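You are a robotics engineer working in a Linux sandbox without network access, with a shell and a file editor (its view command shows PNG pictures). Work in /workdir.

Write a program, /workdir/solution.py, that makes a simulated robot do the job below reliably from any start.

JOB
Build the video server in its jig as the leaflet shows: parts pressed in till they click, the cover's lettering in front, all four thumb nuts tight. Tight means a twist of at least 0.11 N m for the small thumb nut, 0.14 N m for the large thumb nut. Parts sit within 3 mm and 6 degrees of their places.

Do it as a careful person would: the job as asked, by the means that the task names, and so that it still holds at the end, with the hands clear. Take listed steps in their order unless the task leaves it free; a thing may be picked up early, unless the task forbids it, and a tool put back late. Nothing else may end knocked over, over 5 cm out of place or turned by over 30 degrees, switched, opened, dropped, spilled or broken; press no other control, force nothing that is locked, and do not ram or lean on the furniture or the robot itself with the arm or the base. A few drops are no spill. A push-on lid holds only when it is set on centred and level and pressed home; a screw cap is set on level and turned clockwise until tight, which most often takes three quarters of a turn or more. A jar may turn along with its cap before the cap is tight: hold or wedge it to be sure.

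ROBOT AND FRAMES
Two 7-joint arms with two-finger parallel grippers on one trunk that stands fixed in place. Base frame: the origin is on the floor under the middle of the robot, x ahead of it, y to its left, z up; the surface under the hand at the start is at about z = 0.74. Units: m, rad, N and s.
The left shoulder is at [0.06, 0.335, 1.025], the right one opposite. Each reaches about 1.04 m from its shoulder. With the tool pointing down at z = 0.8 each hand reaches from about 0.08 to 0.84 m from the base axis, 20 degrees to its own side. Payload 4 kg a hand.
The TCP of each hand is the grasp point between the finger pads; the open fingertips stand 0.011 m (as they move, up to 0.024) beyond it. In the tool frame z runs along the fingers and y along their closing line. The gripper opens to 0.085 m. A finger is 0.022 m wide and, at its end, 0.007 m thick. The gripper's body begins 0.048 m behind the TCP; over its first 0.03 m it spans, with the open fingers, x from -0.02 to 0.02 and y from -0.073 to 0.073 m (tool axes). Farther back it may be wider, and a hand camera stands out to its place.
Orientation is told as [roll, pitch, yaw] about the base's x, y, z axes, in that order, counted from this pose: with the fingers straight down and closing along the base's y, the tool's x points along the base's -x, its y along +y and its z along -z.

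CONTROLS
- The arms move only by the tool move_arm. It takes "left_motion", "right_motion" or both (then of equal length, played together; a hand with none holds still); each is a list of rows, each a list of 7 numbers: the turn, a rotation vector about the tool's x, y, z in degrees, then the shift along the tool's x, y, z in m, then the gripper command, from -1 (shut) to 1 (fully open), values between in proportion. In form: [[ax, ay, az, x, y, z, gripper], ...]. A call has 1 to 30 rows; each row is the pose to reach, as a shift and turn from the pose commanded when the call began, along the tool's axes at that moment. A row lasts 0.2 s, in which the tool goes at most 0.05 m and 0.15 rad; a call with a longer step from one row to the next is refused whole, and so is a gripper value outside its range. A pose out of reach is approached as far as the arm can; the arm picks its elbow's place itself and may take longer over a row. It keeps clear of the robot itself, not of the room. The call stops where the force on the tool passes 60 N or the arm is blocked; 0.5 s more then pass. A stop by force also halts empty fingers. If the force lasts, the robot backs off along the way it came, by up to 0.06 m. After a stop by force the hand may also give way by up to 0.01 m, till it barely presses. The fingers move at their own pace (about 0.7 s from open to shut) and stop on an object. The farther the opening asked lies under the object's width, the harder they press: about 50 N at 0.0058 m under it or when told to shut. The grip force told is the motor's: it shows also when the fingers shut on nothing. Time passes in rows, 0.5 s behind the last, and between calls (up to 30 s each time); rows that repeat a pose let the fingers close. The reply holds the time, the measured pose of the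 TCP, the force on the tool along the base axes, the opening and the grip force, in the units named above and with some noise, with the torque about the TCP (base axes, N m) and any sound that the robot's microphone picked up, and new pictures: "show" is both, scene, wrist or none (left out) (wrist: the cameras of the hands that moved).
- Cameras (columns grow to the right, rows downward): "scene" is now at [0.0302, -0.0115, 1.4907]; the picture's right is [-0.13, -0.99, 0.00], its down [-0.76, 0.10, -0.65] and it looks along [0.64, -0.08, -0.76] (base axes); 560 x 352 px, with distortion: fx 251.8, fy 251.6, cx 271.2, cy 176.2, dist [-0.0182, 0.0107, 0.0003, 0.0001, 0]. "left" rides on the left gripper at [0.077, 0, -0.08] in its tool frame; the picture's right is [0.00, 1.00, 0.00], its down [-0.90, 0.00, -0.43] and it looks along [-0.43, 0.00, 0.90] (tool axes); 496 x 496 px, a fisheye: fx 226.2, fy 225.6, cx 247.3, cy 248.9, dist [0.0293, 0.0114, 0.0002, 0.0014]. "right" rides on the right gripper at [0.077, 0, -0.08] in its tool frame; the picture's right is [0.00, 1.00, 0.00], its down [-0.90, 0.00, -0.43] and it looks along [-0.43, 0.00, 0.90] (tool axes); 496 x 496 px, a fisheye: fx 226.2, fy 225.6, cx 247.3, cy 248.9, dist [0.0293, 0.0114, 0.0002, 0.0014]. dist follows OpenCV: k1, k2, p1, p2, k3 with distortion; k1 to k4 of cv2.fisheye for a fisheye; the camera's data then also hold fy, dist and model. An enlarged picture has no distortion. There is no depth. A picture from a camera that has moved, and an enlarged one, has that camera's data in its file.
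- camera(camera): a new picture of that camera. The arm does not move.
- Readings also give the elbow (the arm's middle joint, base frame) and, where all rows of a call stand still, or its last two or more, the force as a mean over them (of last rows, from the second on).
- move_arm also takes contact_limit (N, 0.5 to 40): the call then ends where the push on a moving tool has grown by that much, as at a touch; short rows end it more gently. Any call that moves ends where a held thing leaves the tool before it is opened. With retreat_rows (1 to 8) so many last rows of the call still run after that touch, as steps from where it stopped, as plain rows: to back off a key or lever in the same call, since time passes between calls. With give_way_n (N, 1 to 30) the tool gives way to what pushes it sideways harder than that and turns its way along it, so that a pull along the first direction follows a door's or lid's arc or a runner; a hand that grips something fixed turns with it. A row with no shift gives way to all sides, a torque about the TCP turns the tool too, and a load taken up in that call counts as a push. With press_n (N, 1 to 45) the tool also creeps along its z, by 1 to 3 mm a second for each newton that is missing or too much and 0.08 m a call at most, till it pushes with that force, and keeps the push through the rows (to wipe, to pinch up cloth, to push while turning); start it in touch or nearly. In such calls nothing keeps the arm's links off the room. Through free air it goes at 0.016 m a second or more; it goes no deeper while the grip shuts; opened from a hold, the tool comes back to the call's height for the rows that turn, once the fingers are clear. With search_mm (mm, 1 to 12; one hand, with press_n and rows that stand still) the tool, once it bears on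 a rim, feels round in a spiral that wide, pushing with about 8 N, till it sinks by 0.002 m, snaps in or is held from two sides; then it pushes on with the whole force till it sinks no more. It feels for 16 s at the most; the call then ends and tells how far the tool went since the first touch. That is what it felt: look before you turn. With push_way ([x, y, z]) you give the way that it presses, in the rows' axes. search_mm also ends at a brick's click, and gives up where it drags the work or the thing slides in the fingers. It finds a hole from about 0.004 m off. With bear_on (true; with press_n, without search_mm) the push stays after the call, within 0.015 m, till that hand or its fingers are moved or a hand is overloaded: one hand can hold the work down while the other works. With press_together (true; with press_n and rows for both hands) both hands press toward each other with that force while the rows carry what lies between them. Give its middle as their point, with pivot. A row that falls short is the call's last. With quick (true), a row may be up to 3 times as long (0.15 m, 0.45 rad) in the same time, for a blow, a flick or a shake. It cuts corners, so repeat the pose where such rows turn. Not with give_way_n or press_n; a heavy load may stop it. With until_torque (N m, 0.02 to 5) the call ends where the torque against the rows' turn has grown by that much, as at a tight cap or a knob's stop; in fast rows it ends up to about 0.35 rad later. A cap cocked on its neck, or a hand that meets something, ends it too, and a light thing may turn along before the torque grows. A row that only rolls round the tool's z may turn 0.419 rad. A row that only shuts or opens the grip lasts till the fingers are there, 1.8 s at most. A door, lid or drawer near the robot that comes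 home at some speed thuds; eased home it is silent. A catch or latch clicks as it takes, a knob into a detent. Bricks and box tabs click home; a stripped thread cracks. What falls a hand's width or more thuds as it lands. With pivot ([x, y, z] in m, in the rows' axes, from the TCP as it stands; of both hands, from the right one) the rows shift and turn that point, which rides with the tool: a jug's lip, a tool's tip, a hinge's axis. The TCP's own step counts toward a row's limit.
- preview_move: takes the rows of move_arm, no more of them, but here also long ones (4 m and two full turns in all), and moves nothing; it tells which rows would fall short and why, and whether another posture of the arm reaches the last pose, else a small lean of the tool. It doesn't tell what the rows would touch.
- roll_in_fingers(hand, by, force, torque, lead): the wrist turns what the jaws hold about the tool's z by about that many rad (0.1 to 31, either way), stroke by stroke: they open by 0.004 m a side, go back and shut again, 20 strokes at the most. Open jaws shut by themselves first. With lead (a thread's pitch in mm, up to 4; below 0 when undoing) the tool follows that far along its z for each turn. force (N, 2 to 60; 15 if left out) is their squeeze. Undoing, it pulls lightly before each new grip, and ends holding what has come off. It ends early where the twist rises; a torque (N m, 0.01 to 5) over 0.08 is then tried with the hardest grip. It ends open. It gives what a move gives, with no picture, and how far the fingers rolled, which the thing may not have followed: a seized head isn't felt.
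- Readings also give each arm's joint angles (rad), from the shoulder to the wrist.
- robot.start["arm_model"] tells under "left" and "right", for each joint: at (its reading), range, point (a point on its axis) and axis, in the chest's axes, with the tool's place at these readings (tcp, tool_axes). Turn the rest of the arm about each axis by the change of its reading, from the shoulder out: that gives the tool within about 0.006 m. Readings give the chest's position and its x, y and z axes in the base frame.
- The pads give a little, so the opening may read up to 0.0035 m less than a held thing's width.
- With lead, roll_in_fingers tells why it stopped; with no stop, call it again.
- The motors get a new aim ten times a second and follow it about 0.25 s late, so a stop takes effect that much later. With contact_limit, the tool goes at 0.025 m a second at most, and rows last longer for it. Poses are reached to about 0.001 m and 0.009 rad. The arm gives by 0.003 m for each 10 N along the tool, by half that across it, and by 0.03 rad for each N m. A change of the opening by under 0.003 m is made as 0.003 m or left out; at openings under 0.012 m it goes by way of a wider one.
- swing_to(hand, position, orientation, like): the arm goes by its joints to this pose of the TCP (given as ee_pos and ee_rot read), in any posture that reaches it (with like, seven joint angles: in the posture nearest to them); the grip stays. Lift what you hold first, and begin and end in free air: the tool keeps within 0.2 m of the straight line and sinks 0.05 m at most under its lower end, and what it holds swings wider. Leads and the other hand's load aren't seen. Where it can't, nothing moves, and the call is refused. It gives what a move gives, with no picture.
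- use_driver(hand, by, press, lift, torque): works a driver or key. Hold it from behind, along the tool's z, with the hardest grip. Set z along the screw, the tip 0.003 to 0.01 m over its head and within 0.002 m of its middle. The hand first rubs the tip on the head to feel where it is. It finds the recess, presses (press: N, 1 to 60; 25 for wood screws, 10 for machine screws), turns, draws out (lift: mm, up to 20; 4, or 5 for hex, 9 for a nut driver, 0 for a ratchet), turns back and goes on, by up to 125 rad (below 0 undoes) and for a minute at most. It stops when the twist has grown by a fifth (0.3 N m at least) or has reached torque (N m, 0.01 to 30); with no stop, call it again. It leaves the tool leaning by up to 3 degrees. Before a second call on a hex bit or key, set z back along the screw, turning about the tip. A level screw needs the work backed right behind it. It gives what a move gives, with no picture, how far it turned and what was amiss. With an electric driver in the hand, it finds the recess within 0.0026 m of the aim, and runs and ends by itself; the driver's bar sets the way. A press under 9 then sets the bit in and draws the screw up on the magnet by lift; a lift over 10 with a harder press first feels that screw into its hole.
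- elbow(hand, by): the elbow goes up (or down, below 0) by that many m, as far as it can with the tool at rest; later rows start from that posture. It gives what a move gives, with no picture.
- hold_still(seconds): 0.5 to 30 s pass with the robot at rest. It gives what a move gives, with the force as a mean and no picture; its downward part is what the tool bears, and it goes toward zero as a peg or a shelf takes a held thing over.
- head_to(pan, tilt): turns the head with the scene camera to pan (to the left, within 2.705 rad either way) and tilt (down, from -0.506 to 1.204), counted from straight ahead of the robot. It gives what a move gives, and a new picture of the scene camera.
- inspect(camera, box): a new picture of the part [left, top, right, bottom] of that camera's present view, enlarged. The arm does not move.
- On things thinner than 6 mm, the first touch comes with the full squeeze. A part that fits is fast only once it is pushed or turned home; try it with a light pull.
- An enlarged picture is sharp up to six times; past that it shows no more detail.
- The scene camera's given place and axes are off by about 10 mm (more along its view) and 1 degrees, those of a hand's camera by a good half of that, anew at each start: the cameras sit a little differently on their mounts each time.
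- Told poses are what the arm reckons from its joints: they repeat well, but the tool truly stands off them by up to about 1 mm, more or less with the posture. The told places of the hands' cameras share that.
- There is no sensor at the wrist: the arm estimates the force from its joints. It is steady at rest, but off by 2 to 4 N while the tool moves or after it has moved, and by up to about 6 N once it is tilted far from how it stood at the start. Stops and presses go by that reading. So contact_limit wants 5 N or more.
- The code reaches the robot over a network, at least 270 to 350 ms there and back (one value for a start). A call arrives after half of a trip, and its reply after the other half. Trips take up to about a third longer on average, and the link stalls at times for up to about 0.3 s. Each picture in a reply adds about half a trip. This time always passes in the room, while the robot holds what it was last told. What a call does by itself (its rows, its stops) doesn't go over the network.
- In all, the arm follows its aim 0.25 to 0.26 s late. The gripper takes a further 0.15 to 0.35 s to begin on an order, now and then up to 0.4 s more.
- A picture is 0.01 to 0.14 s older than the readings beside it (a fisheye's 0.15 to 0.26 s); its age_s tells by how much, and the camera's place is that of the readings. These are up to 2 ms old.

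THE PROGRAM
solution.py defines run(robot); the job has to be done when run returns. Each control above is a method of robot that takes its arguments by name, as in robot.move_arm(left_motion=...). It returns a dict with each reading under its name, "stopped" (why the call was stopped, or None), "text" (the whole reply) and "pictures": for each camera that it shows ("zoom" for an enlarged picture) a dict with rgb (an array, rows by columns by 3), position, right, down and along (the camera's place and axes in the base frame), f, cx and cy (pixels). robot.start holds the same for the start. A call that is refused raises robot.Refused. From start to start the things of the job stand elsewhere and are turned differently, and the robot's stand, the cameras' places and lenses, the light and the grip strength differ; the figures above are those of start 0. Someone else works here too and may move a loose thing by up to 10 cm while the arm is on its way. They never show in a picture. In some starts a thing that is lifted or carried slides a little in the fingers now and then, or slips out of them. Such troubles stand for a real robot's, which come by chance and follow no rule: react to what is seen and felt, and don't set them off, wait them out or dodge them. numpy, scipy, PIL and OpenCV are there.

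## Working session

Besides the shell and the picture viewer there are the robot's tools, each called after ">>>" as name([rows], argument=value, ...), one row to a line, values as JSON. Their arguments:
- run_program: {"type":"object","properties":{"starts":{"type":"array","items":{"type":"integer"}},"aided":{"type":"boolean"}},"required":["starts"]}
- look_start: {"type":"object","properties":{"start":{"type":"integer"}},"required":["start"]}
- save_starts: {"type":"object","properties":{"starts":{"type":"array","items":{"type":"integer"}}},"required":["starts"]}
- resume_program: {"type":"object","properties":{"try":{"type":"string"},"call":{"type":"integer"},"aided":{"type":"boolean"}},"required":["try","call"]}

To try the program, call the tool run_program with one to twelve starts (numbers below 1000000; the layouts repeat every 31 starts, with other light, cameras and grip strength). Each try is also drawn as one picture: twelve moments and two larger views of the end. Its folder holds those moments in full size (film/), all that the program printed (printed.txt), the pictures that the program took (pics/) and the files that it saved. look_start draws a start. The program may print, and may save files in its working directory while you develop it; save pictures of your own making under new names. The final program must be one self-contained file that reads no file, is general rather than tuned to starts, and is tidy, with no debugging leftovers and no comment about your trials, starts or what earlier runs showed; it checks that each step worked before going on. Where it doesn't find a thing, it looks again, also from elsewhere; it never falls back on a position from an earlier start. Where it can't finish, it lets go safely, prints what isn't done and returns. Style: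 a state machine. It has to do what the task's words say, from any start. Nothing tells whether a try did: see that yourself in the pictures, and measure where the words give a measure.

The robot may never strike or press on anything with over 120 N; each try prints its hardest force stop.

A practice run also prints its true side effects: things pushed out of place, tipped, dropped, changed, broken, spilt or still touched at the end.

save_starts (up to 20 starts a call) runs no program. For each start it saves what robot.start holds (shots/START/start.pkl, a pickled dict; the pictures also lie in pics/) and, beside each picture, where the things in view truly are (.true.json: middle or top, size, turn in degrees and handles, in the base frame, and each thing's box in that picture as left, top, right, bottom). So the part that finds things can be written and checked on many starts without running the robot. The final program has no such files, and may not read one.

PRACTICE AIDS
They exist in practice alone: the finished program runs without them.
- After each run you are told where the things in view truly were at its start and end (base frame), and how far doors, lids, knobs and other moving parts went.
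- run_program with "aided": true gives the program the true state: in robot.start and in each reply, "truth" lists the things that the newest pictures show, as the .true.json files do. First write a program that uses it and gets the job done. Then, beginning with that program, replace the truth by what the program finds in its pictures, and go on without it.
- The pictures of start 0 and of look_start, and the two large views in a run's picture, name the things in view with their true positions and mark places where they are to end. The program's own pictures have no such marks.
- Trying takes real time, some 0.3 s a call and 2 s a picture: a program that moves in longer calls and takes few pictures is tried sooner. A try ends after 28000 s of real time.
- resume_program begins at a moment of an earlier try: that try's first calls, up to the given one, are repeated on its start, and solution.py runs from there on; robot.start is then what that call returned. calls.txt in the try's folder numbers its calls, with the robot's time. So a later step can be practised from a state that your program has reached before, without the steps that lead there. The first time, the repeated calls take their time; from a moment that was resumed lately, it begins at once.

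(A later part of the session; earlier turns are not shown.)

```bash
cd /workdir && cat src/d_parts.py src/e_fit.py
```

```text
# ---------------------------------------------------------------- the kit and the gripper

def spot(x, y, z):
    return pose(np.array([x, y, z]) * MM)


def both(make):
    return make(1) + make(-1)


class Kind:
    """A kind of part, modelled as it stands in the server, with the origin under its middle.

    turns: in how many ways round it fits. grips: boxes with the axis along which the jaws may close on them.
    rests: the part's own directions that may point up when it lies loose.
    """

    def __init__(self, name, solid, turns=1, grips=(), rests=((0, 0, 1),)):
        self.name, self.solid, self.turns, self.grips = name, solid, turns, grips
        self.rests = np.array(rests, float)
        corners = solid.corners()
        self.middle = (corners.min(0) + corners.max(0)) / 2
        self.size = np.ptp(corners, axis=0)
        self.radius = np.linalg.norm(self.size) / 2

    def alike(self, T):
        """The poses that count the same as T."""
        return [T @ spin(2 * math.pi * k / self.turns) for k in range(self.turns)]

    def habit(self, T):
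        """How much likelier than others this way to lie is: the first of the rests is the usual one."""
        return 0.12 * (abs(T[2, :3] @ self.rests[0]) if self.rests[0, 2] == 0 else max(T[2, 2], 0)) ** 4

    def apart(self, A, B):
        """Distance and angle between two poses of the part."""
        return min((gap(T @ pose(self.middle), B @ pose(self.middle)) for T in self.alike(A)), key=lambda g: g[1])


def grip(axis, *measures):
    return axis, box('plain', *measures)


ON_X, ON_Y, UPRIGHT, UPSIDE_DOWN = (1, 0, 0), (0, 1, 0), (0, 0, 1), (0, 0, -1)
STUDS = ((-32, 70), (32, -6))
POSTS = ((0, 100), (0, -100))
STANDOFFS = ((-42, 25), (-38, -10), (-8, -8), (-4, 35), (8, 76), (38, 80)) + STUDS
CHIPS = ((-44, 48, 6, 8), (-18, 48, 6, 6), (-32, 0, 4, 14), (-8, -31, 14, 6), (26, -24, 8, 8), (26, -6, 6, 10),
         (26, 12, 6, 12), (44, -52, 6, 6))
CORNERS = ((16, 16), (16, -16), (-16, 16), (-16, -16))

CHASSIS = Kind('chassis', join(
    [box('plain', 0, 0, 120, 220, 0, 3), frame('steel', 0, 0, 108.6, 208.4, 2.4, 3, 9),
     frame('cream', 0, 0, 123, 223, 4.35, 0, 2.8), box('plain', 0, -35, 60, 2, 3, 9), box('plain', 0, -91, 60, 2, 3, 9)]
    + [rod('brass', x, y, 9.5, 3, 10) for x, y in STANDOFFS] + [rod('steel', x, y, 5, 10, 21) for x, y in STUDS]
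    + [rod('steel', x, y, 7.25, 3, 86.2) + rod('steel', x, y, 5, 86.2, 96.6) for x, y in POSTS]))

BOARD = Kind('main board', join(
    [box('green', 0, 0, 100, 114, 0, 1.6), frame('black', -42, -14, 3.4, 68.7, 2.5, 1.6, 8.1),
     frame('cream', -8, -43, 36.7, 6.6, 2.5, 1.6, 8.2), frame('white', 8, 41, 29, 17, 2.5, 1.6, 6.5),
     frame('black', -4, 0, 41, 41, 2.5, 1.6, 8), box('steel', -4, 0, 27.7, 27.7, 1.6, 3.5),
     box('steel', 42, 18, 15.6, 63.7, 1.6, 15.7)]
    + [rod('brass', x, y - 35, 10, 1.6, 1.65) + rod('hole', x, y - 35, 5.5, 1.6, 1.7) for x, y in STUDS]
    + [box('black', *chip, 1.6, 2.4) for chip in CHIPS]),
    grips=[grip(axis, 42, 18, 16, 64, 1.6, 15.6) for axis in (0, 1)]
    + [grip(axis, -4, 0, 46, 46, 1.6, 8) for axis in (0, 1)])


def thumb_nut(name, paint, width, height):
    solid = join([rod(paint, 0, 0, width + 0.85, 2.5, height - 0.6), rod(paint, 0, 0, width - 0.55, height - 0.6, height),
                  rod(paint, 0, 0, 10, 0, 2.5), rod('hole', 0, 0, 5, -0.05, height + 0.05)])
    return Kind(name, solid, turns=12, grips=[grip(1, 0, 0, 6, width, 2.5, height)], rests=[UPRIGHT, UPSIDE_DOWN, ON_X])


SMALL_NUT, LARGE_NUT = thumb_nut('small thumb nut', 'brass', 15, 11), thumb_nut('large thumb nut', 'steel', 18, 12)

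POWER = Kind('power block', join([box('yellow', 0, 0, 32, 20, 6, 26), box('black', 0, 0, 28, 16, 0, 6),
                                  both(lambda s: box('black', 9 * s, 0, 1.2, 20.1, 6, 26.05))]),
             turns=2, grips=[grip(axis, 0, 0, 32, 20, 6, 26) for axis in (0, 1)],
             rests=[ON_Y, UPRIGHT, ON_X, UPSIDE_DOWN])

CARD = Kind('network card', join([box('blue', 0, 0, 44, 1.7, 8, 40), box('black', 0, 0, 36, 5.8, 0, 8),
                                  box('black', 0, 0, 33.8, 10, 20.1, 36.9)]
                                 + [box('black', x, 0, 6, 3.8, 11, 16) for x in (-12, 0, 12)]),
            turns=2, grips=[grip(1, 0, 0, 34, 10, 20, 37), grip(0, 0, 0, 44, 1.7, 8, 40)], rests=[ON_Y, UPRIGHT])

MEMORY = Kind('memory module', join([box('green', 0, 0, 1.2, 68, 0, 30)]
                                    + [box('black', 0, y, 3.1, 12, 9, 26.5) for y in (-24, -8, 8, 24)]),
              turns=2, grips=[grip(0, 0, 0, 3, 60, 9, 27), grip(1, 0, 0, 1.2, 68, 0, 30)], rests=[UPRIGHT, ON_X])

SINK = Kind('heat sink', join([box('steel', 0, 0, 40, 40, 0, 20)]
                              + [box('hole', 0, y, 40.1, 1.6, 3.4, 20.05) for y in np.linspace(-17.6, 17.6, 12)]
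                              + [rod('steel', x, y, 3.4, 20, 25) for x, y in CORNERS]),
            turns=2, grips=[grip(axis, 0, 0, 40, 40, 0, 20) for axis in (0, 1)], rests=[UPRIGHT, ON_X, ON_Y])

FAN = Kind('cooling fan', join([box('black', 0, 0, 40, 40, 0, 10), rod('hole', 0, 0, 35, 10, 10.05),
                                rod('cream', 0, 0, 12, 10, 10.1)]
                               + [rod('hole', x, y, 4.5, -0.05, 10.05) for x, y in CORNERS]),
           turns=4, grips=[grip(1, 0, 0, 40, 40, 0, 10)], rests=[UPRIGHT, UPSIDE_DOWN, ON_X])

CAGE = Kind('disk cage', join([box('teal', 0, 0, 107, 51.7, 0, 4.7), box('teal', 0, 0, 107, 14.2, 4.7, 30),
                               both(lambda s: box('teal', 0, 24.35 * s, 107, 3, 4.7, 30)),
                               both(lambda s: box('teal', 51.9 * s, 0, 3.2, 51.7, 4.7, 30))]),
            turns=2, grips=[grip(1, 0, 0, 107, 52, 0, 30)], rests=[UPRIGHT, ON_Y])

DISK = Kind('small disk', box('steel', 0, 0, 100, 15, 0, 70) + box('black', 0, 0, 60, 15, 70, 70.1),
            turns=2, grips=[grip(1, 0, 0, 100, 15, 0, 70), grip(2, 0, 0, 100, 15, 0, 70)], rests=[UPRIGHT, ON_Y])

COVER = Kind('server cover', join(
    [box('black', 0, 0, 120, 220, 0, 86), box('black', 0, 0, 14.5, 82, 103, 112.5),
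     both(lambda s: box('black', 0, 33 * s, 10, 8, 86, 103) + rod('hole', 0, 100 * s, 6.6, 86, 86.05))]
    + [box('hole', x, y, 26, 2.2, 86, 86.05) for x in (-31, 31) for y in range(11, 66, 6)]),
    grips=[grip(0, 0, 0, 14, 80, 103, 113)])

MAT = box('mat', 75, 0, 310, 740, -8, 0)
TABLE = box('table', 75, 0, 1200, 2000, -50, -8)
LEAFLET = box('print', 0, 0, 10, 520, 0, 335).at(spot(245, 0, -10) @ spin(0.62, ON_Y))
HOLDERS = join([frame('cream', 55, 180, 5, 71, 2.4, 0, 9), frame('cream', 43.5, 260, 37.3, 6.6, 3, 0, 7)]
               + [frame('cream', 155, y, 103.4, 18.6, 2.4, 0, 7) for y in (-260, -320)]
               + [box('cream', 150, y, 80, 6, 0, 10) for y in (5, 55)])
FIXTURES = join([TABLE, MAT, LEAFLET, HOLDERS])


def link(start, end, thickness, width):
    """A bar of the gripper's linkage, between two points (y, z) of the tool's frame."""
    (y0, z0), (y1, z1) = start, end
    length = math.hypot(y1 - y0, z1 - z0)
    bar = box('hand', 0, 0, width, thickness, -0.4 * thickness, length + 0.4 * thickness)
    return bar.at(spot(0, y0, z0) @ spin(math.atan2(y0 - y1, z1 - z0), ON_X))


def tip_depth(opening):
    """How far the fingertips stand beyond the TCP."""
    return 11 * MM + 0.93 * (math.sqrt(57.15 ** 2 - (opening / MM / 2 - 4.7) ** 2) - 42.86) * MM


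GRIPPER_BODY = join([box('hand', 0, 0, 40, 50, -62, -48), box('hand', 0, 0, 42, 84, -90, -62),
                     rod('hand', 0, 0, 78, -125, -88), box('hand', -43, 0, 26, 40, -125, -78),
                     box('hand', 85, 0, 40, 44, -125, -88), box('hand', 62, 0, 50, 92, -180, -122),
                     rod('hand', 0, 0, 96, -340, -125)])


@functools.lru_cache(maxsize=256)
def gripper(opening):
    """The hand in the tool's frame."""
    side, tip = opening / MM / 2, tip_depth(opening) / MM
    pivot, joint = (side + 8.5, tip - 43), (side + 25.5, tip - 49.5)
    crank = np.interp(side, [0, 22, 42.5], [57, 63, 63.5]), np.interp(side, [0, 22, 42.5], [-63, -74, -86])
    finger = join([box('hand', 0, side + 3.5, 22, 7, tip - 37.5, tip),
                   box('hand', 0, side + 10, 14, 7, tip - 45, tip - 6.5), link(pivot, joint, 13, 27),
                   link((13.2, -77), pivot, 12.5, 37), link(joint, crank, 13, 27), link((31, -83), crank, 14, 12)])
    return join([finger, finger.at(spin(math.pi)), GRIPPER_BODY])

# ---------------------------------------------------------------- fitting models to pictures

COLOURS = dict(mat=(124, 142, 155), table=(185, 173, 149), green=(55, 120, 70), black=(50, 48, 48), hole=(12, 12, 12),
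               cream=(190, 180, 160), white=(215, 210, 205), brass=(200, 160, 60), yellow=(225, 175, 50),
               blue=(55, 80, 150), teal=(45, 105, 105), steel=(150, 147, 140))
TINT_FIRST = np.eye(3) - 0.75 / 3


def expected_step(a, b):
    """Which way the colour changes from paint a to paint b; zero where gloss leaves that open."""
    if a == b or a not in COLOURS or b not in COLOURS:
        return np.zeros(3)
    if 'steel' in (a, b) and not {a, b} & {'hole', 'brass', 'green', 'teal'}:
        return np.zeros(3)
    return unit(np.subtract(COLOURS[b], COLOURS[a]) @ TINT_FIRST)


def sample(image, pixels):
    flat = pixels.reshape(len(pixels), -1, 2).astype(np.float32)
    values = cv2.remap(image, flat[..., 0], flat[..., 1], cv2.INTER_LINEAR, borderMode=cv2.BORDER_REPLICATE)
    return values.reshape(pixels.shape[:-1] + image.shape[2:])


class Outline:
    """The edges of a model that a view shows, and the steps of colour found across them."""

    def __init__(self, view, solid, T, others=None, spacing=6.0):
        self.view, eye = view, view.pose[:3, 3]
        placed = solid.at(T)
        pixel = np.linalg.norm(placed.centre.mean(0) - eye) / view.f
        points, ways, owners = placed.edges(eye, spacing * pixel)
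        pixels = view.project(points)
        along = view.project(points + ways * MM) - pixels
        keep = view.holds(pixels, 4) & (np.linalg.norm(along, axis=1) > 0.25 * MM / pixel)
        points, ways, owners, pixels = points[keep], ways[keep], owners[keep], pixels[keep]
        across = unit(along[keep])[:, ::-1] * [1, -1]
        scene = placed if others is None else placed + others
        rays = view.rays(np.concatenate([pixels - 0.5 * across, pixels + 0.5 * across]))
        depth, piece, normal = (a.reshape(2, len(points), *a.shape[1:]) for a in scene.cast(eye, rays))
        paint = np.where(piece < 0, 'none', scene.paint[piece])
        ahead = np.linalg.norm(points - eye, axis=1) - depth
        own = ((piece == owners) & (np.abs(ahead) < 6 * pixel)).any(0) & (ahead < 6 * pixel).all(0)
        differs = (paint[0] != paint[1]) | ((normal[0] * normal[1]).sum(1) < 0.8) | (ahead.min(0) < -3 * MM)
        keep = own & differs & (paint != 'hand').all(0) & (placed.paint[owners] != 'plain')
        home = inverse(T)
        self.points, self.ways = apply(home, points[keep]), ways[keep] @ home[:3, :3].T
        self.paints, self.owners = paint[:, keep].T, owners[keep]
        self.pixels, self.across = pixels[keep], across[keep]
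        pairs, which = np.unique(self.paints, axis=0, return_inverse=True)
        self.expected = np.array([expected_step(a, b) for a, b in pairs]).reshape(-1, 3)[which.ravel()]

    def __len__(self):
        return len(self.points)

    def search(self, seen, reach):
        """Looks for steps of colour up to reach pixels to each side, the model standing at seen before the camera."""
        self.pixels = self.locate(seen)
        along = unit(self.locate(seen, self.ways * MM) - self.pixels)
        self.across = along[:, ::-1] * [1, -1]
        stride = max(1.0, reach / 12)
        steps = np.arange(-math.ceil(reach / stride) - 2, math.ceil(reach / stride) + 3) * stride
        grid = (self.pixels[:, None, None] + steps[:, None, None] * self.across[:, None, None]
                + np.array([-2, 0, 2])[:, None] * along[:, None, None])
        colours = sample(self.view.smooth(0.8 * stride), grid).mean(2)
        change = colours[:, 2:] - colours[:, :-2]
        slope = np.linalg.norm(change, axis=2)
        before, middle, after = slope[:, :-2], slope[:, 1:-1], slope[:, 2:]
        contrast = middle / (colours[:, 2:-2].mean(2) + 25)
        weight = np.where((middle >= before) & (middle > after), contrast ** 2 / (contrast ** 2 + 0.1 ** 2), 0)
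        weight *= np.clip(1 + 2.5 * (unit(change[:, 1:-1] @ TINT_FIRST) * self.expected[:, None]).sum(2), 0.05, 1)
        place = steps[2:-2] + 0.5 * stride * (before - after) / np.minimum(before - 2 * middle + after, -1e-6)
        best = np.argsort(-weight, axis=1)[:, :5]
        self.found = np.clip(np.take_along_axis(place, best, 1), -2 * reach, 2 * reach)
        self.weight = np.take_along_axis(weight, best, 1) * self.view.holds(self.pixels)[:, None]

    def locate(self, seen, shift=0.0):
        local = apply(seen, self.points + shift)
        return self.view.centre + self.view.f * local[:, :2] / np.maximum(local[:, 2:], 1e-3)

    def misfit(self, seen, spread):
        """For each point: how far the picture's edge lies off, and how much that counts."""
        apart = self.found - ((self.locate(seen) - self.pixels) * self.across).sum(1)[:, None]
        share = self.weight * np.exp(-0.5 * (apart / spread) ** 2)
        total = share.sum(1) + 1e-9
        return (share * apart).sum(1) / total, total / (total + 0.25), share.max(1)

    def slopes(self, seen):
        """How the points move across their edges as the model is nudged in the camera's axes."""
        local = apply(seen, self.points)
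        depth = np.maximum(local[:, 2:], 1e-3)
        push = self.view.f / depth * np.c_[self.across, -(self.across * local[:, :2] / depth).sum(1)]
        return np.c_[push, np.cross(local - seen[:3, 3], push)]


def adjust(terms, spreads, reach):
    """Least squares on edges. A term is (view, solid, others, place): place(x) gives the poses of camera and
    model for the unknowns x, which start at 0 and have these spreads. Returns x and the share of edges met."""
    spreads = np.asarray(spreads, float)
    x = np.zeros(len(spreads))

    def seen(place, x):
        camera, T = place(x)
        return inverse(camera) @ T

    widths = [reach / 2.2 ** k for k in range(6) if reach / 2.2 ** k > 0.7 * MM] + [0.5 * MM]
    for width in widths:
        outlines = []
        for view, solid, others, place in terms:
            view.pose, T = place(x)
            scale = view.f / np.linalg.norm(T[:3, 3] - view.pose[:3, 3])
            outline = Outline(view, solid, T, others, 6.0 if width < MM else 10.0)
            if len(outline) >= 8:
                outline.search(seen(place, x), max(4.0, 1.3 * width * scale))
                outlines.append((outline, place, max(1.0, 0.5 * width * scale)))
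        if not outlines:
            return x, 0.0
        for shrink in (1.0, 1.0, 0.8, 0.8, 0.6, 0.6):
            matrix, vector = np.diag(1 / spreads ** 2), -x / spreads ** 2
            for outline, place, spread in outlines:
                now = seen(place, x)
                apart, trust, _ = outline.misfit(now, max(0.9, spread * shrink))
                chain = np.stack([offset(seen(place, x + step), now) for step in np.eye(len(x)) * 1e-6], 1) / 1e-6
                slopes = outline.slopes(now) @ chain
                trust = trust * min(1.0, 100 / len(outline)) / spread ** 2
                matrix += slopes.T @ (slopes * trust[:, None])
                vector += slopes.T @ (trust * apart)
            x = x + np.linalg.solve(matrix, vector)
    for view, _, _, place in terms:
        view.pose = place(x)[0]
    met = [outline.misfit(seen(place, x), 1.3 * spread)[2] for outline, place, spread in outlines]
    return x, float(np.concatenate(met).mean())
```

```bash
cd /workdir && cat src/f_find.py src/k_kin.py
```

```text
# ---------------------------------------------------------------- finding models by their colours

# For each paint, ranges of tone: mean and spread of log brightness, of red against blue, and of green.
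TONES = dict(
    mat=[(5.02, -0.21, 0.02, 0.21, 0.05, 0.02), (4.6, -0.15, 0.02, 0.3, 0.07, 0.025)],
    table=[(5.19, 0.19, 0.03, 0.21, 0.05, 0.02), (4.8, 0.24, 0.04, 0.3, 0.07, 0.025)],
    green=[(4.72, -0.06, 0.30, 0.30, 0.07, 0.11), (4.43, -0.17, 0.56, 0.25, 0.08, 0.09)],
    black=[(3.7, -0.02, 0.01, 0.45, 0.12, 0.04), (4.45, 0.03, 0.0, 0.3, 0.06, 0.025)],
    hole=[(4.2, 0.01, 0.0, 0.8, 0.10, 0.03)],
    cream=[(5.09, 0.10, 0.02, 0.35, 0.06, 0.02)],
    white=[(5.2, 0.05, 0.03, 0.5, 0.07, 0.04)],
    brass=[(5.63, 0.03, 0.03, 0.2, 0.11, 0.04), (5.46, 0.55, 0.19, 0.19, 0.22, 0.05),
           (4.7, 0.85, 0.17, 0.48, 0.18, 0.04)],
    yellow=[(4.68, 1.0, 0.23, 0.37, 0.17, 0.06), (5.14, 0.79, 0.18, 0.2, 0.14, 0.04)],
    blue=[(4.65, -0.52, -0.09, 0.3, 0.14, 0.025), (5.06, -0.27, -0.05, 0.16, 0.06, 0.02)],
    teal=[(4.4, -0.3, 0.11, 0.4, 0.11, 0.04), (4.06, -0.49, 0.19, 0.38, 0.08, 0.05)],
    steel=[(4.62, 0.0, 0.02, 0.35, 0.13, 0.025), (5.42, 0.01, 0.0, 0.31, 0.06, 0.02)])
PAINTS = list(TONES)


def tone(rgb):
    red, green, blue = np.moveaxis(rgb, -1, 0)
    light = (red + green + blue) / 3 + 15
    return np.stack([np.log(light), (red - blue) / light, (green - (red + blue) / 2) / light], -1)


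def likelihood(tones, paint):
    """Log likelihood of these tones for a paint, against tones of any sort."""
    ranges = [-0.5 * np.square((tones - t[:3]) / t[3:]).sum(-1) - np.log(np.prod(t[3:]) / 0.03)
              for t in np.float32(TONES[paint])]
    return np.max(ranges, 0)


def pixel_grid(low, high, count):
    us, vs = (np.linspace(a, b, 2 * count + 1)[1::2] for a, b in zip(low, high))
    return np.stack(np.meshgrid(us, vs), -1).reshape(-1, 2)


def paints_seen(view, solid, count=62):
    """The paint that the solid shows at each cell of a coarse grid over the view."""
    piece = solid.cast(view.pose[:3, 3], view.rays(pixel_grid((0, 0), view.size, count)))[1]
    return np.where(piece < 0, 'none', solid.paint[piece]).reshape(count, count)


def colour_cast(view, seen, ground):
    """The factors that give the mat or the table its usual colour, in a view that shows mostly it there."""
    coarse = cv2.resize(view.rgb, seen.shape, interpolation=cv2.INTER_AREA)
    return np.array(COLOURS[ground]) / (np.median(coarse[seen == ground], 0) + 1)


def balanced(view, seen):
    """The picture at half size, without its camera's cast, as bright as mat and table usually are."""
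    image = np.float32(cv2.resize(view.rgb, None, fx=0.5, fy=0.5, interpolation=cv2.INTER_AREA) * view.cast)
    tones = tone(cv2.resize(image, seen.shape, interpolation=cv2.INTER_AREA))
    excess = []
    for ground in ('mat', 'table'):
        usual = tone(np.array(COLOURS[ground], float))
        excess += list(tones[(seen == ground) & (np.abs(tones[..., 1] - usual[1]) < 0.08), 0] - usual[0])
    return image * np.float32(math.exp(-np.median(excess))) if len(excess) > 60 else image


class Evidence:
    """For each paint, how much better it explains each pixel of a view than the known things do."""

    def __init__(self, view, known):
        self.view, self.known, self._edges = view, known, {}
        seen = paints_seen(view, known)
        tones = tone(balanced(view, seen))
        maps = np.stack([likelihood(tones, paint) for paint in PAINTS])

        def region(paint):
            wide = cv2.dilate(np.uint8(seen == paint), np.ones((3, 3), np.uint8))
            return cv2.resize(wide, tones.shape[1::-1], interpolation=cv2.INTER_NEAREST) > 0

        explained = np.maximum(np.max([maps[PAINTS.index(paint)] for paint in ('mat', 'table')], 0) - 3, -1.0)
        for paint in set(seen.ravel()):
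            shown = {'plain': 'steel'}.get(paint, paint)
            if shown in PAINTS:
                explained = np.where(region(paint), np.maximum(explained, maps[PAINTS.index(shown)]), explained)
        self.maps = np.tanh((maps - explained) / 3) * ~(region('hand') | region('print'))

    def edges(self, slack):
        if slack not in self._edges:
            self._edges[slack] = edge_maps(self.view, slack)
        return self._edges[slack]

    def of(self, solid):
        return self.maps[[PAINTS.index(paint) for paint in set(solid.paint) & set(PAINTS)]].max(0)

    def score(self, solid, shifts, rim):
        """Summed evidence for the solid at each of these shifts, and the area that it rests on."""
        view, eye = self.view, self.view.pose[:3, 3]
        outline = view.project(solid.corners())
        border = 0.12 * np.ptp(outline, axis=0).mean()
        low, high = outline.min(0) - border, outline.max(0) + border
        rays = view.rays(pixel_grid(low, high, 20))
        depth, piece, _ = solid.cast(eye, rays)
        inside = piece >= 0
        if not inside.any():
            return np.zeros(len(shifts)), 0.0
        around = (cv2.dilate(np.uint8(inside).reshape(20, 20), np.ones((5, 5), np.uint8)).ravel() > 0) & ~inside
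        depth[around] = depth[inside].mean()
        used = inside | around
        paints = np.array([PAINTS.index({'plain': 'steel'}.get(paint, paint)) for paint in solid.paint])
        pixels = view.project(eye + rays[used] * depth[used, None] + shifts[:, None])
        u, v = np.moveaxis(np.clip(pixels, 0, view.size - 1).astype(int) // 2, -1, 0)
        values = np.where(inside[used], self.maps[paints[piece[used]], v, u], rim[v, u]) * view.holds(pixels)
        area = np.prod(high - low) / 400 * (depth[inside].mean() / view.f) ** 2
        return values.sum(1) * area, inside.sum() * area


def scan(evidences, solid, guesses, span, step):
    """Slides each guess over its level. Returns (summed evidence, mean evidence, pose), the best first."""
    steps = np.arange(-round(span / step), round(span / step) + 1) * step
    shifts = np.stack(np.meshgrid(steps, steps, [0.0]), -1).reshape(-1, 3)
    rims = [-0.5 * np.maximum(evidence.of(solid), 0) for evidence in evidences]
    results = []
    for T in guesses:
        totals, areas = zip(*(evidence.score(solid.at(T), shifts, rim) for evidence, rim in zip(evidences, rims)))
        total = np.sum(totals, 0)
        results.append((total.max(), total.max() / (sum(areas) + 1e-9), shifted(T, shifts[total.argmax()])))
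    return sorted(results, key=lambda result: -result[0])


def edge_maps(view, slack):
    """For eight directions, how plain an edge of that direction is within slack pixels of each pixel."""
    image = view.smooth(1.0)
    across, down = (cv2.Sobel(image, cv2.CV_32F, *order, scale=0.25) for order in ((1, 0), (0, 1)))
    xx, xy, yy = (across * across).sum(2), (across * down).sum(2), (down * down).sum(2)
    power = (xx + yy) / (image.mean(2) + 25) ** 2
    strength, angle = power / (power + 0.12 ** 2), np.arctan2(2 * xy, xx - yy)
    kernel = np.ones((2 * slack + 1,) * 2, np.uint8)
    return np.stack([cv2.dilate(strength * np.maximum(np.cos(angle - k * math.pi / 4), 0) ** 2, kernel)
                     for k in range(8)])


def snap(evidences, solid, T, span, swing, step=2 * MM):
    """Slides and turns the solid a little over its level till its edges meet the most edges of the pictures.

    Returns the share that they meet there, and that pose."""
    steps = np.arange(-round(span / step), round(span / step) + 1) * step
    shifts = np.stack(np.meshgrid(steps, steps, [0.0]), -1).reshape(-1, 1, 3)
    middle = solid.at(T).corners().mean(0)
    turning = math.ceil(swing * np.linalg.norm((solid.at(T).corners() - middle)[:, :2], axis=1).max() / step)
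    turns = [pose(middle) @ spin(a) @ pose(-middle) @ T for a in np.linspace(-swing, swing, 2 * turning + 1)]
    totals, count = np.zeros((len(turns), len(shifts))), 1
    for evidence in evidences:
        view = evidence.view
        outline = Outline(view, solid, T, evidence.known, 8.0)
        if len(outline):
            maps = evidence.edges(round(0.5 * step * view.f / np.linalg.norm(middle - view.pose[:3, 3])))
            bins = np.round(np.arctan2(*outline.across.T[::-1]) * 8 / math.pi).astype(int) % 8
            count += len(outline)
            every = slice(None, None, 1 + len(outline) // 250)
            for total, turned in zip(totals, turns):
                pixels = view.project(apply(turned, outline.points[every]) + shifts)
                u, v = np.moveaxis(np.clip(pixels + 0.5, 0, view.size - 1).astype(int), -1, 0)
                total += (maps[bins[every], v, u] * view.holds(pixels)).sum(1) * every.step
    best_turn, best_shift = np.unravel_index(totals.argmax(), totals.shape)
    return totals.max() / count, shifted(turns[best_turn], shifts[best_shift, 0])


LEVEL = (0.005, 0.005, 0.001, 0.005, 0.005, 0.1)
LOOSE = (0.005, 0.005, 0.005, 0.2, 0.2, 0.1)


def fit(views, solid, T, others, reach, spreads, pivot=None):
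    """How large a share of the solid's edges the views show, and its pose near T at which they do.

    The spreads tell how far it may shift along and turn about the pivot's axes. Each camera has play along its
    line of sight, so that a thing which looks a little too large is not taken to be nearer."""
    corners = solid.at(T).corners()
    if pivot is None:
        pivot = pose(corners.mean(0))

    def placed(x):
        return pivot @ nudged(np.eye(4), x[:6]) @ inverse(pivot) @ T

    def term(index, view):
        sight = pivot[:3, 3] - view.told[:3, 3]
        axes = turn(swing_between(UP, unit(sight)))
        across = 0.3 * MM if len(views) > 1 else 0.01 * MM
        along = np.linalg.norm(sight) * 0.5 * MM / min(0.1, np.ptp(corners, axis=0).max())
        play = axes * [across, across, along]
        return (view, solid, others + view.hand,
                lambda x: (shifted(view.told, play @ x[6 + 3 * index:9 + 3 * index]), placed(x)))

    x, share = adjust([term(*pair) for pair in enumerate(views)], [*spreads] + [1.0] * 3 * len(views), reach)
    for view in views:
        view.pose = view.told
    return share, placed(x)


def ground_under(known, place, radius):
    """Points of the highest known surfaces round this place."""
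    eye = np.array([place[0], place[1], 5.0])
    rays = unit(np.c_[pixel_grid(eye[:2] - radius, eye[:2] + radius, 15), np.full(225, place[2])] - eye)
    return eye + rays * np.minimum(known.cast(eye, rays)[0], 5.0)[:, None]


def supports(known, kind, place):
    """Frames on which a part may lie at this place: a level one, and a sloping one where the ground has a step."""
    level = np.r_[place[:2], ground_under(known, place, 0.3 * kind.size[:2].min())[:, 2].max()]
    ground = ground_under(known, place, 0.7 * kind.radius) - level
    ground = ground[np.abs(ground[:, 2]) < 15 * MM]
    if len(ground) < 20 or np.ptp(ground[:, 2]) < 2 * MM:
        return [pose(level)]
    *slope, height = np.linalg.lstsq(np.c_[ground[:, :2], np.ones(len(ground))], ground[:, 2], rcond=None)[0]
    normal = unit(np.r_[np.negative(slope), 1.0])
    return [pose(level), pose(level + UP * (height + 2 * MM), turn(swing_between(UP, normal)))]


def laid(kind, up, yaw):
    """The pose of a part that lies on the origin with one of its own directions up."""
    rotation = turn(UP * yaw) @ turn(swing_between(up, UP))
    middle, lowest = rotation @ kind.middle, (kind.solid.corners() @ rotation[2]).min()
    return pose(-np.array([middle[0], middle[1], lowest]), rotation)


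def seeds(evidences, kind, count):
    """Places where the pictures show the most of the part's colours that nothing known explains."""
    peaks = []
    for evidence in evidences:
        view, eye = evidence.view, evidence.view.pose[:3, 3]
        reach = evidence.known.cast(eye, view.pose[None, :3, 2])[0][0]
        width = max(1.5, 0.2 * kind.radius * view.f / reach)
        blurred = cv2.GaussianBlur(np.maximum(evidence.of(kind.solid[:1]), 0), (0, 0), width)
        tops = (blurred == cv2.dilate(blurred, np.ones((int(3 * width) | 1,) * 2, np.uint8))) & (blurred > 0.04)
        for v, u in zip(*np.nonzero(tops)):
            ray = view.rays([[2 * u + 0.5, 2 * v + 0.5]])
            depth = evidence.known.cast(eye, ray)[0][0]
            if depth < 1:
                peaks.append((blurred[v, u], eye + ray[0] * (depth + 0.5 * kind.size[2] / ray[0, 2])))
    places = []
    for _, place in sorted(peaks, key=lambda peak: -peak[0]):
        if all(np.linalg.norm((place - other)[:2]) > 0.7 * kind.radius for other in places):
            places.append(place)
    return places[:count]


def guesses_at(evidences, kind, known, place):
    """For each way in which the part may lie at this place, the poses that its colours suit best."""
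    step = np.clip(8 * MM / kind.radius, 0.1, 0.35)
    grounds = supports(known, kind, place)
    for ground in grounds:
        for up in kind.rests:
            lies = [ground @ laid(kind, up, yaw)
                    for yaw in np.arange(0, 2 * math.pi / (kind.turns if up[2] else 1), step)]
            chosen = []
            for total, _, T in scan(evidences, kind.solid, lies, 0.6 * kind.radius, 0.1 * kind.radius):
                if len(chosen) < (4 if kind.turns == 1 else 2) and all(kind.apart(T, U)[1] > 0.6 for U in chosen):
                    chosen.append(T)
                    yield total / len(evidences), T, len(grounds) > 1, ground is grounds[0]


def detect(evidences, kind, known, places):
    """Fits of the part at these places, as (merit, share of edges met, pose), the best first."""
    def merit(near, share, T, level):
        return share + 0.5 * scan(near, kind.solid, [T], 0, MM)[0][1] + kind.habit(T) - 0.05 * (not level)

    guesses = []
    for place in places:
        near = [e for e in evidences if e.view.holds(e.view.project(place), -0.3 * kind.radius * e.view.f / 0.3)]
        near = sorted(near, key=lambda e: np.linalg.norm(e.view.project(place) - e.view.size / 2))[:3]
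        if near:
            guesses += [(near, *guess) for guess in guesses_at(near, kind, known, place)]
    rough = []
    for near, _, T, uneven, level in sorted(guesses, key=lambda guess: -guess[1] * (1 + 5 * kind.habit(guess[2])))[:14]:
        share, T = snap(near, kind.solid, T, max(4 * MM, 0.12 * kind.radius), 0.15, np.clip(kind.radius / 25, MM, 2 * MM))
        rough.append((merit(near, share, T, level), near, T, uneven, level))
    results = []
    for _, near, T, uneven, level in sorted(rough, key=lambda entry: -entry[0])[:4]:
        views = [e.view for e in near]
        share, T = fit(views, kind.solid, T, known, 2.5 * MM, LEVEL) if level else (0.0, T)
        if uneven:
            loose = fit(views, kind.solid, T, known, 5 * MM, LOOSE)
            if loose[0] > share + 0.08:
                share, T = loose
        results.append((merit(near, share, T, level), share, T))
    return sorted(results, key=lambda result: -result[0])


# ---------------------------------------------------------------- reach

class Kinematics:
    """An arm as shoulder, elbow and wrist: enough to tell what it reaches. Takes one pose or a stack of them."""

    SWIVELS = np.radians([20, 35, 50, 65])[:, None]

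    def __init__(self, start, name):
        model = start['arm_model'][name]
        chest = pose(start['chest position'], np.array(start['chest axes']).T)
        points = apply(chest, model['point'])
        axes = np.array(model['axis']) @ chest[:3, :3].T
        tool = chest @ pose(model['tcp'], np.array(model['tool_axes']).T)
        self.side = 1.0 if name == 'left' else -1.0
        self.shoulder = points[1]
        self.upper = np.linalg.norm(points[3] - points[1])
        self.fore = np.linalg.norm(points[5] - points[3])
        self.hand = np.linalg.norm(tool[:3, 3] - points[5])
        self.bend_limit = model['range'][5][1]
        self.roll_limit = model['range'][6][1]
        self.roll_sense = np.sign(axes[6] @ tool[:3, 2])
        self.roll_zero = 0.0
        self.roll_zero = model['at'][6] - self._wrist(tool, unit(points[5] - points[3])[None])[1][0]

    def _wrist(self, T, forearms):
        x, y, z = np.moveaxis(forearms @ T[..., :3, :3], -1, 0)
        return np.arctan2(np.hypot(x, y), z), wrap(self.roll_zero - self.roll_sense * np.arctan2(-x, y))

    def joints(self, T):
        """Spare reach, and the last two joints for a few places of the elbow."""
        span = (T[..., :3, 3] - self.hand * T[..., :3, 2] - self.shoulder)[..., None, :]
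        length = np.linalg.norm(span, axis=-1, keepdims=True)
        spare = self.upper + self.fore - length[..., 0, 0]
        length = np.minimum(length, self.upper + self.fore - 1e-4)
        along = unit(span)
        upward = unit(UP - along * along[..., 2:])
        outward = self.side * np.cross(upward, along)
        ahead = (self.upper ** 2 - self.fore ** 2 + length ** 2) / (2 * length)
        radius = np.sqrt(np.maximum(self.upper ** 2 - ahead ** 2, 0.0))
        elbows = ahead * along + radius * (np.cos(self.SWIVELS) * upward + np.sin(self.SWIVELS) * outward)
        return (spare, *self._wrist(T, unit(length * along - elbows)))

    def margin(self, T):
        """Above 0 where the pose is in reach, 1 where it is reached with ease."""
        spare, bend, roll = self.joints(T)
        wrist = np.minimum.reduce([(self.bend_limit - 0.08 - bend) / 0.3, (bend - 0.3) / 0.3,
                                   (self.roll_limit - 0.12 - np.abs(roll)) / 0.4])
        return np.minimum.reduce([(spare - 0.008) / 0.03, (0.47 - spare) / 0.05, np.sort(wrist)[..., -2],
                                  np.ones_like(spare)])

    def roll(self, T):
        return self.joints(T)[2][1]

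    def within_reach(self, T):
        """The pose, leaning away from the shoulder as far as the arm needs to get there."""
        axis = unit(np.cross(T[:3, 3] - self.shoulder, UP))
        for _ in range(40):
            if self.joints(T)[0] > 0.01:
                break
            T = nudged(T, np.r_[0, 0, 0, 0.015 * axis])
        return T
```

```bash
cd /workdir && cat src/l_plan.py src/m_hand.py src/n_setup.py
```

```text
# ---------------------------------------------------------------- choosing grasps

PAD_HALF_WIDTH = 11 * MM
SPARE_SPOTS = [(x, y) for x in (-190, -140, -30, 10, 70, 120) for y in range(-300, 301, 50)]


class Grasps:
    """The ways to hold one kind of part: poses of the tool in the part's frame, with their widths and costs."""

    def __init__(self, kind):
        found = [entry for axis, block in kind.grips for entry in self._on(kind, axis, block.centre[0], block.half[0])]
        turned = kind.alike(np.eye(4))[:max(1, kind.turns // 2)]
        found = [(T @ tool @ side, *rest) for tool, *rest in found for T in turned for side in (spin(0), spin(math.pi))]
        self.tools, self.widths, self.costs = (np.array(column) for column in zip(*found))

    @staticmethod
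    def _on(kind, axis, centre, half):
        closing, width = np.eye(3)[axis], 2 * half[axis]
        others = [k for k in range(3) if k != axis]
        face = np.zeros((900, 3))
        face[:, others] = pixel_grid(-half[others], half[others], 30)
        jaws = gripper(width + 6 * MM)
        for angle in np.radians(np.arange(0, 360, 7.5)):
            z = turn(closing * angle) @ np.eye(3)[others[1]]
            x = np.cross(closing, z)
            along, across = face @ z, face @ x
            room = max(0.0, across.max() - 0.7 * PAD_HALF_WIDTH)
            for slide in np.linspace(-room, room, 2 * min(4, round(room / 0.007)) + 3)[1:-1] if room > 0.004 else [0.0]:
                under = np.abs(across - slide) < PAD_HALF_WIDTH
                for bite in np.array([3.5, 5, 7, 9, 13, 20]) * MM:
                    depth = along[under].min() + bite
                    patch = face[under & (along < depth)]
                    tool = pose(centre + slide * x + (depth - tip_depth(width)) * z, np.c_[x, closing, z])
                    spread = np.linalg.norm(patch.std(0))
                    lever = np.linalg.norm((centre + patch.mean(0) - kind.middle)[:2])
                    if jaws.at(tool).clearance(kind.solid, 2 * MM) > MM:
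                        yield tool, width, 2 * MM / spread + 3 * MM / bite + lever / 0.04


class Move:
    """One part's way from where it lies to a target, in one hand."""

    def __init__(self, hand, tool, width, target):
        self.hand, self.tool, self.width, self.target = hand, tool, width, target


class Target:
    """A pose for a part, in the server or set aside, and from how high above it the part comes straight down."""

    def __init__(self, T, rise, aside=False, cost=0.0, coaxial=False):
        self.pose, self.rise, self.aside, self.cost, self.coaxial = T, rise, aside, cost, coaxial


def strain(hand, tools, rise, easy_tilt):
    """The cost of reaching each of these poses and the one above it."""
    tilt = np.arccos(np.clip(-tools[:, 2, 2], -1, 1))
    cost = np.full(len(tools), np.inf)
    usable = tilt < 1.35 * easy_tilt
    above = tools[usable].copy()
    above[:, 2, 3] += rise
    margin = np.minimum(hand.kinematics.margin(tools[usable]), hand.kinematics.margin(above))
    cost[usable] = np.where(margin > 0, 0.5 * (1 - margin) ** 2 + (tilt[usable] / easy_tilt) ** 2, np.inf)
    return cost


def flips(T):
    """How many quarter turns a part at this pose is from standing upright."""
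    return round(math.acos(np.clip(T[2, 2], -1, 1)) / (math.pi / 2))


def places_aside(kind, source, kit, scene):
    """Targets on free ground near by: a quarter turn nearer to upright or, at a cost, lying as before."""
    spots = []
    for x, y in SPARE_SPOTS:
        place = apply(kit, np.array([x, y, 0]) * MM)
        ground = ground_under(scene, place, kind.radius + 15 * MM)[:, 2]
        if np.ptp(ground) < MM and abs(ground[0] - place[2]) < 10 * MM:
            spots.append(np.r_[place[:2], ground[0]])
    spots = sorted(spots, key=lambda place: np.linalg.norm(place - source[:3, 3]))[:3]
    ups = [up for up in np.r_[kind.rests, -kind.rests[kind.rests[:, 2] == 0]]]
    return [Target(pose(place) @ T, 25 * MM, True, 4 * (flips(T) == flips(source)) + np.linalg.norm(place - source[:3, 3]))
            for place in spots for up in ups for T in [laid(kind, up, yaw) for yaw in np.arange(12) * math.pi / 6]
            if flips(T) == flips(source) - 1 or up @ source[2, :3] > 0.7]


def free_turn(hand, nut, kind, scene):
    """A long clockwise stroke on a nut at this pose, with a deep bite if there is room: first pose and angle."""
    width, step = 2 * kind.grips[0][1].half[0, 1], 0.05
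    jaws = gripper(width) + gripper(width + 7 * MM)
    for bite in (6 * MM, 3.4 * MM):
        above = pose(nut[:3, 3] + UP * (kind.size[2] - bite + tip_depth(width)), TOOL_DOWN)
        tools = np.array([above @ spin(angle) for angle in np.arange(0, 4 * math.pi, step)])
        (length, last), run = (0, 0), 0
        for index, margin in enumerate(hand.kinematics.margin(tools)):
            run = run + 1 if margin > 0.3 and jaws.at(tools[index]).clearance(scene, 3 * MM) > 0.5 * MM else 0
            length, last = max((length, last), (run, index))
        angle = min(3.2, (length - 5) * step)
        if angle > 1.5:
            break
    return tools[last] @ spin(-((length - 1) * step + angle) / 2), angle


def plan_move(hands, grasps, source, targets, scene):
    """The cheapest Move that is in reach and clear of the scene at both ends, or None."""
    options = []
    for hand in hands:
        picking = grasps.costs + strain(hand, source @ grasps.tools, 12 * MM, 0.8)
        usable = np.nonzero(picking < np.inf)[0]
        tools = grasps.tools[usable]
        for target in targets:
            costs = picking[usable] + strain(hand, target.pose @ tools, target.rise, 0.95 if target.aside else 0.45)
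            costs += target.cost
            if target.coaxial:
                costs[(tools[:, 2, 2] > -0.9999) | (np.abs(tools[:, :2, 3]).max(1) > 0.1 * MM)] = np.inf
            options += [(cost, index, hand, target) for cost, index in zip(costs, usable) if cost < np.inf]

    def tightness(T, index, play):
        tool, width = T @ grasps.tools[index], grasps.widths[index]
        room = join([gripper(width), gripper(width + 2 * play)]).at(tool).clearance(scene, 8 * MM)
        return np.inf if room < 1.2 * MM else 1.2 * MM / room

    best, least, at_source = None, np.inf, {}
    for cost, index, hand, target in sorted(options, key=lambda option: option[0]):
        if cost + 0.3 >= least:
            break
        if index not in at_source:
            at_source[index] = tightness(source, index, 4 * MM)
        if cost + at_source[index] < least:
            cost += at_source[index] + tightness(target.pose, index, 3 * MM)
            if cost < least:
                best, least = Move(hand, grasps.tools[index], grasps.widths[index], target), cost
    return best


# ---------------------------------------------------------------- a hand and its camera

FULL_OPENING = 0.085
SIGHT = np.array([-math.sin(0.27), 0.0, math.cos(0.27)])


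class Trouble(Exception):
    """A step did not work out; the state machine decides where to go on."""


class Hand:
    def __init__(self, robot, name):
        self.robot, self.name = robot, name
        self.kinematics = Kinematics(robot.start, name)
        self.reply = robot.start
        self.lens = robot.start['pictures'][name]
        self.bias, self.cast = np.zeros(3), np.ones(3)
        self.told_mount = inverse(self.pose) @ camera_pose(self.lens)
        self.mount, self.aim = self.told_mount, self.pose
        self.asked = FULL_OPENING
        self.load = None
        side = self.kinematics.side
        self.rest = pose(self.kinematics.shoulder + [0.3, 0.025 * side, 0.005], tool_rotation(1.2 * side))

    def reading(self, name):
        return self.reply[f'{self.name}_{name}']

    @property
    def pose(self):
        rotation = Rotation.from_euler('xyz', self.reading('ee_rot')).as_matrix()
        return pose(self.reading('ee_pos') + self.bias, rotation @ TOOL_DOWN)

    @property
    def opening(self):
        return self.reading('width')

    @property
    def force(self):
        return np.array(self.reply.get(self.name + '_mean force', self.reading('wrist_force')))

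    def body(self):
        """The hand and what it holds, in the tool's frame."""
        return gripper(self.opening) if self.load is None else gripper(self.opening) + self.load

    def send(self, poses, openings=None, **options):
        """One call of move_arm through these poses. Its rows count from the aim, which is kept track of here."""
        home, openings = inverse(self.aim), openings or [self.asked] * len(poses)
        rows = [np.r_[np.degrees(turn_of(home @ T)), (home @ T)[:3, 3], np.clip(2 * opening / FULL_OPENING - 1, -1, 1)]
                for T, opening in zip(poses, openings)]
        self.asked = openings[-1]
        self.call(self.robot.move_arm, **{self.name + '_motion': np.round(rows, 6).tolist()}, **options)
        if not self.reply['stopped'] and 'press_n' not in options and gap(self.pose, poses[-1])[0] < 0.9 * MM:
            self.aim = nudged(poses[-1], 0.35 * offset(self.pose, poses[-1]))

    def call(self, control, **arguments):
        self.reply = control(**arguments)
        self.aim = self.pose

    def path(self, goals, step=0.04, swing=0.11):
        """Poses along straight lines through the goals, turning the way that the last joint has room for."""
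        poses, start, roll = [], self.aim, self.reading('joint angles')[6]
        for goal in goals:
            (yaw0, lean0), (yaw1, lean1) = yaw_and_lean(start), yaw_and_lean(goal)
            yaw, shift = wrap(yaw1 - yaw0), goal[:3, 3] - start[:3, 3]
            if gap(start, goal)[1] > 0.2:
                wanted = self.kinematics.roll_sense * (roll - self.kinematics.roll(goal))
                yaw += 2 * math.pi * round((wanted - yaw) / (2 * math.pi))
            count = max(1, math.ceil(np.linalg.norm(shift) / step),
                        math.ceil(math.hypot(yaw, np.linalg.norm(lean1 - lean0)) / swing))
            poses += [pose(start[:3, 3] + s * shift, tool_rotation(yaw0 + s * yaw, lean0 + s * (lean1 - lean0)))
                      for s in np.arange(1, count + 1) / count]
            start, roll = goal, self.kinematics.roll(goal)
        return poses

    def follow(self, path, **options):
        """Returns False if the tool was stopped or fell short."""
        while path:
            count = math.ceil(len(path) / math.ceil(len(path) / 30))
            self.send(path[:count], **options)
            distance, angle = gap(self.pose, path[count - 1])
            if self.reply['stopped'] or distance > 0.005 or angle > 0.025:
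                return False
            path = path[count:]
        return True

    def move(self, goal, step=0.04, **options):
        return self.follow(self.path([goal], step), **options)

    def route(self, goal, scene, levels):
        """A path to the goal that keeps clear of the scene, over the first of these levels that will do; or None."""
        start, body = self.aim, self.body()
        ends = [(T, min(0.015, body.at(T).clearance(scene))) for T in (start, goal)]

        def over(T, level, inward):
            hanging = T[2, 3] - body.at(T).corners()[:, 2].min()
            toward = unit((self.kinematics.shoulder - T[:3, 3]) * [1, 1, 0])
            return shifted(T, inward * toward + UP * max(0.0, level + hanging - T[2, 3]))

        def clear(T):
            needed = min(room + 0.15 * np.linalg.norm((T - end)[:2, 3]) for end, room in ends)
            return body.at(T).clearance(scene, 0.016) > min(0.012, needed - 0.3 * abs(needed) - 0.3 * MM)

        ways = [[over(start, level, inward), over(goal, level, inward), goal]
                for level in levels for inward in (0.0, 0.06, 0.12)]
        if gap(start, goal)[0] < 0.05:
            ways.insert(0, [goal])
        for way in ways:
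            path = [self.kinematics.within_reach(T) for T in self.path(way, 0.01, 0.03)]
            if all(clear(T) for T in path):
                return thinned(start, path)
        return None

    def settle(self, goal):
        """A short move, made again while the tool stands off its goal, as it does after a touch."""
        for _ in range(3):
            self.move(goal, 0.01)
            if gap(self.pose, goal)[0] < 0.7 * MM:
                break

    def rolls(self, angle):
        return [self.aim @ spin(a) for a in np.linspace(0, angle, math.ceil(abs(angle) / 0.41) + 1)]

    def roll(self, angle):
        self.send(self.rolls(angle))

    def stroke(self, angle, tight, wide):
        """Shuts the fingers, rolls by the angle, opens them and rolls back."""
        rolls = self.rolls(angle)
        self.send(rolls + rolls[::-1], [tight] * len(rolls) + [wide] * len(rolls))

    def set_opening(self, opening):
        self.send([self.aim], [opening])

    def vantage(self, points, distance, slant, scene, earlier=()):
        """The best pose from which to look at these points, from another side than the earlier views; or None."""
        centre, body = points.mean(0), self.body()
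        leans = [np.zeros(3)] + [size * np.array([math.cos(a), math.sin(a), 0])
                                 for size in (0.25, 0.5) for a in np.arange(8) * math.pi / 4]
        turns = [tool_rotation(yaw, lean) for yaw in np.arange(12) * math.pi / 6 for lean in leans]
        tools = np.array([pose(centre - R @ (self.mount[:3, 3] + distance * SIGHT), R) for R in turns])
        sights, margins = tools[:, :3, :3] @ SIGHT, self.kinematics.margin(tools)
        costs = ((np.arccos(-sights[:, 2]) - slant) / 0.2) ** 2 + (1 - margins) - 3 * tools[:, 2, 2]
        costs += 0.2 * np.abs(self.kinematics.joints(tools)[2][:, 1] - self.reading('joint angles')[6])
        for view in earlier:
            costs += 3 * np.exp(-np.square(sights - unit(centre - view.pose[:3, 3])).sum(1) / 0.3)
        best, least = None, np.inf
        for index in np.argsort(costs):
            if costs[index] < least and margins[index] > 0.1 and body.at(tools[index]).clearance(scene) > 0.02:
                eye = apply(tools[index], self.mount[:3, 3])
                hidden = scene.cast(eye, unit(points - eye))[0] < np.linalg.norm(points - eye, axis=1) - 0.015
                if costs[index] + 6 * hidden.mean() < least:
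                    best, least = tools[index], costs[index] + 6 * hidden.mean()
        return best

    def look(self, points, border=0.1):
        """An enlarged picture of the part of the camera's view in which these points lie."""
        local = apply(inverse(self.pose @ self.mount), points)
        radius = np.hypot(local[:, 0], local[:, 1]) + 1e-9
        angle = np.minimum(np.arctan2(radius, local[:, 2]), 0.95)
        angle = angle * np.polyval([*self.lens['dist'][::-1], 1.0], angle ** 2)
        pixels = self.lens['f'] * local[:, :2] * (angle / radius)[:, None] + [self.lens['cx'], self.lens['cy']]
        middle = (pixels.min(0) + pixels.max(0)) / 2
        size = self.lens['rgb'].shape[0]
        half = int(np.clip(np.ptp(pixels, axis=0).max() * (0.5 + border), 42, 0.36 * size))
        u, v = np.clip(middle, half + 0.08 * size, 0.92 * size - half).astype(int).tolist()
        data = self.robot.inspect(camera=self.name, box=[u - half, v - half, u + half, v + half])['pictures']['zoom']
        tool = shifted(camera_pose(data) @ inverse(self.told_mount), self.bias)
        return View(data, tool @ self.mount, tool, gripper(self.opening).at(tool), self.cast)


def thinned(start, path):
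    """As few poses of a dense path as make rows of an allowed length and keep its corners."""
    kept, anchor = [], start
    for T, following in zip(path, path[1:]):
        distance, angle = gap(following, anchor)
        aside = np.linalg.norm(np.cross((T - anchor)[:3, 3], unit((following - anchor)[:3, 3])))
        if distance > 0.045 or angle > 0.135 or aside > MM:
            kept.append(T)
            anchor = T
    return kept + path[-1:]


# ---------------------------------------------------------------- finding the kit and tuning the cameras

TABLE_LEVEL = 0.74


def find_kit(picture):
    """Roughly where the chassis stands, from the blue mat in a picture of the scene camera; or None."""
    view, cell = View(picture, camera_pose(picture)), 4 * MM
    mat_size = 2 * MAT.half[0]
    xs, ys = np.arange(0.15, 1.2, cell), np.arange(-0.9, 0.9, cell)
    ground = np.stack(np.meshgrid(xs, ys, [TABLE_LEVEL + mat_size[2]]), -1)[:, :, 0]
    pixels = view.project(ground)
    tones, seen = tone(sample(view.smooth(0.5), pixels)), view.holds(pixels)
    tones -= np.median(tones[seen], 0)
    blue = seen & (np.abs(tones - [-0.1, -0.42, -0.01]) < [0.6, 0.2, 0.06]).all(-1)
    blue = cv2.morphologyEx(np.uint8(blue), cv2.MORPH_OPEN, np.ones((3, 3), np.uint8))
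    _, labels = cv2.connectedComponents(cv2.dilate(blue, np.ones((9, 9), np.uint8)))
    if not blue.any():
        return None
    points = ground[(labels == np.bincount(labels[blue > 0]).argmax()) & (blue > 0)]
    centre, size, angle = cv2.minAreaRect(np.float32(points[:, :2]))
    if np.abs(np.sort(size) - mat_size[:2]).max() > 0.05:
        return None
    yaw = wrap(2 * math.radians(angle + 90 * (size[0] > size[1]))) / 2
    return pose([*centre, ground[0, 0, 2]]) @ spin(yaw) @ pose(-MAT.centre[0] * [1, 1, 0])


def tuning_poses(hand, kit):
    """Six poses from which the hand's camera sees the chassis, turned and leaning differently."""
    side, outward = hand.kinematics.side, unit((kit[:3, 3] - hand.kinematics.shoulder) * [1, 1, 0])
    for yaw, lean in ((1.57, 0.4), (0, 0.4), (0, 0), (1.57, 0), (3.14, 0), (-1.57, 0)):
        rotation = tool_rotation(math.atan2(outward[1], outward[0]) + side * (yaw + 0.3), np.cross(outward, UP) * lean)
        yield pose(kit[:3, 3] - rotation @ (hand.mount[:3, 3] + (0.25 + 0.1 * lean) * SIGHT), rotation)


def tune(views, told_mount, kit, level=None):
    """Where the camera truly sits on its hand, where the chassis stands, and the share of its edges met."""
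    mount = told_mount
    for span in (0.04, 0.008, 0.003):
        sights, shares = [], []
        for view in views:
            view.pose = view.told = view.tool @ mount
            ground = (MAT + TABLE).at(kit)
            T = snap([Evidence(view, ground + view.hand)], CHASSIS.solid, kit, span, 1.6 * span,
                     3 * MM if span > 0.01 else 2 * MM)[1]
            share, T = fit([view], CHASSIS.solid, T, ground, min(0.008, 0.6 * span),
                           (0.005, 0.005, 0.03, 0.02, 0.02, 0.03))
            sights.append((view.tool, inverse(view.told) @ T))
            shares.append(share)

        def misfits(x, start=kit):
            camera, T = told_mount @ nudged(np.eye(4), x[:6]), nudged(start, x[6:])
            rows = [offset(inverse(tool @ camera) @ T, seen) / [3e-4, 3e-4, 6e-4, 0.003, 0.003, 0.002]
                    for tool, seen in sights]
            touched = 0.0 if level is None else (T[2, 3] - level) / 1e-4
            return np.concatenate(rows + [x[:6] / [0.008, 0.008, 0.008, 0.012, 0.012, 0.012], T[2, :2] / 0.002,
                                          [touched]])

        x = least_squares(misfits, np.zeros(12), loss='soft_l1', f_scale=2, x_scale=1e-3).x
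        mount, kit = told_mount @ nudged(np.eye(4), x[:6]), nudged(kit, x[6:])
    return mount, kit, float(np.median(shares))
```

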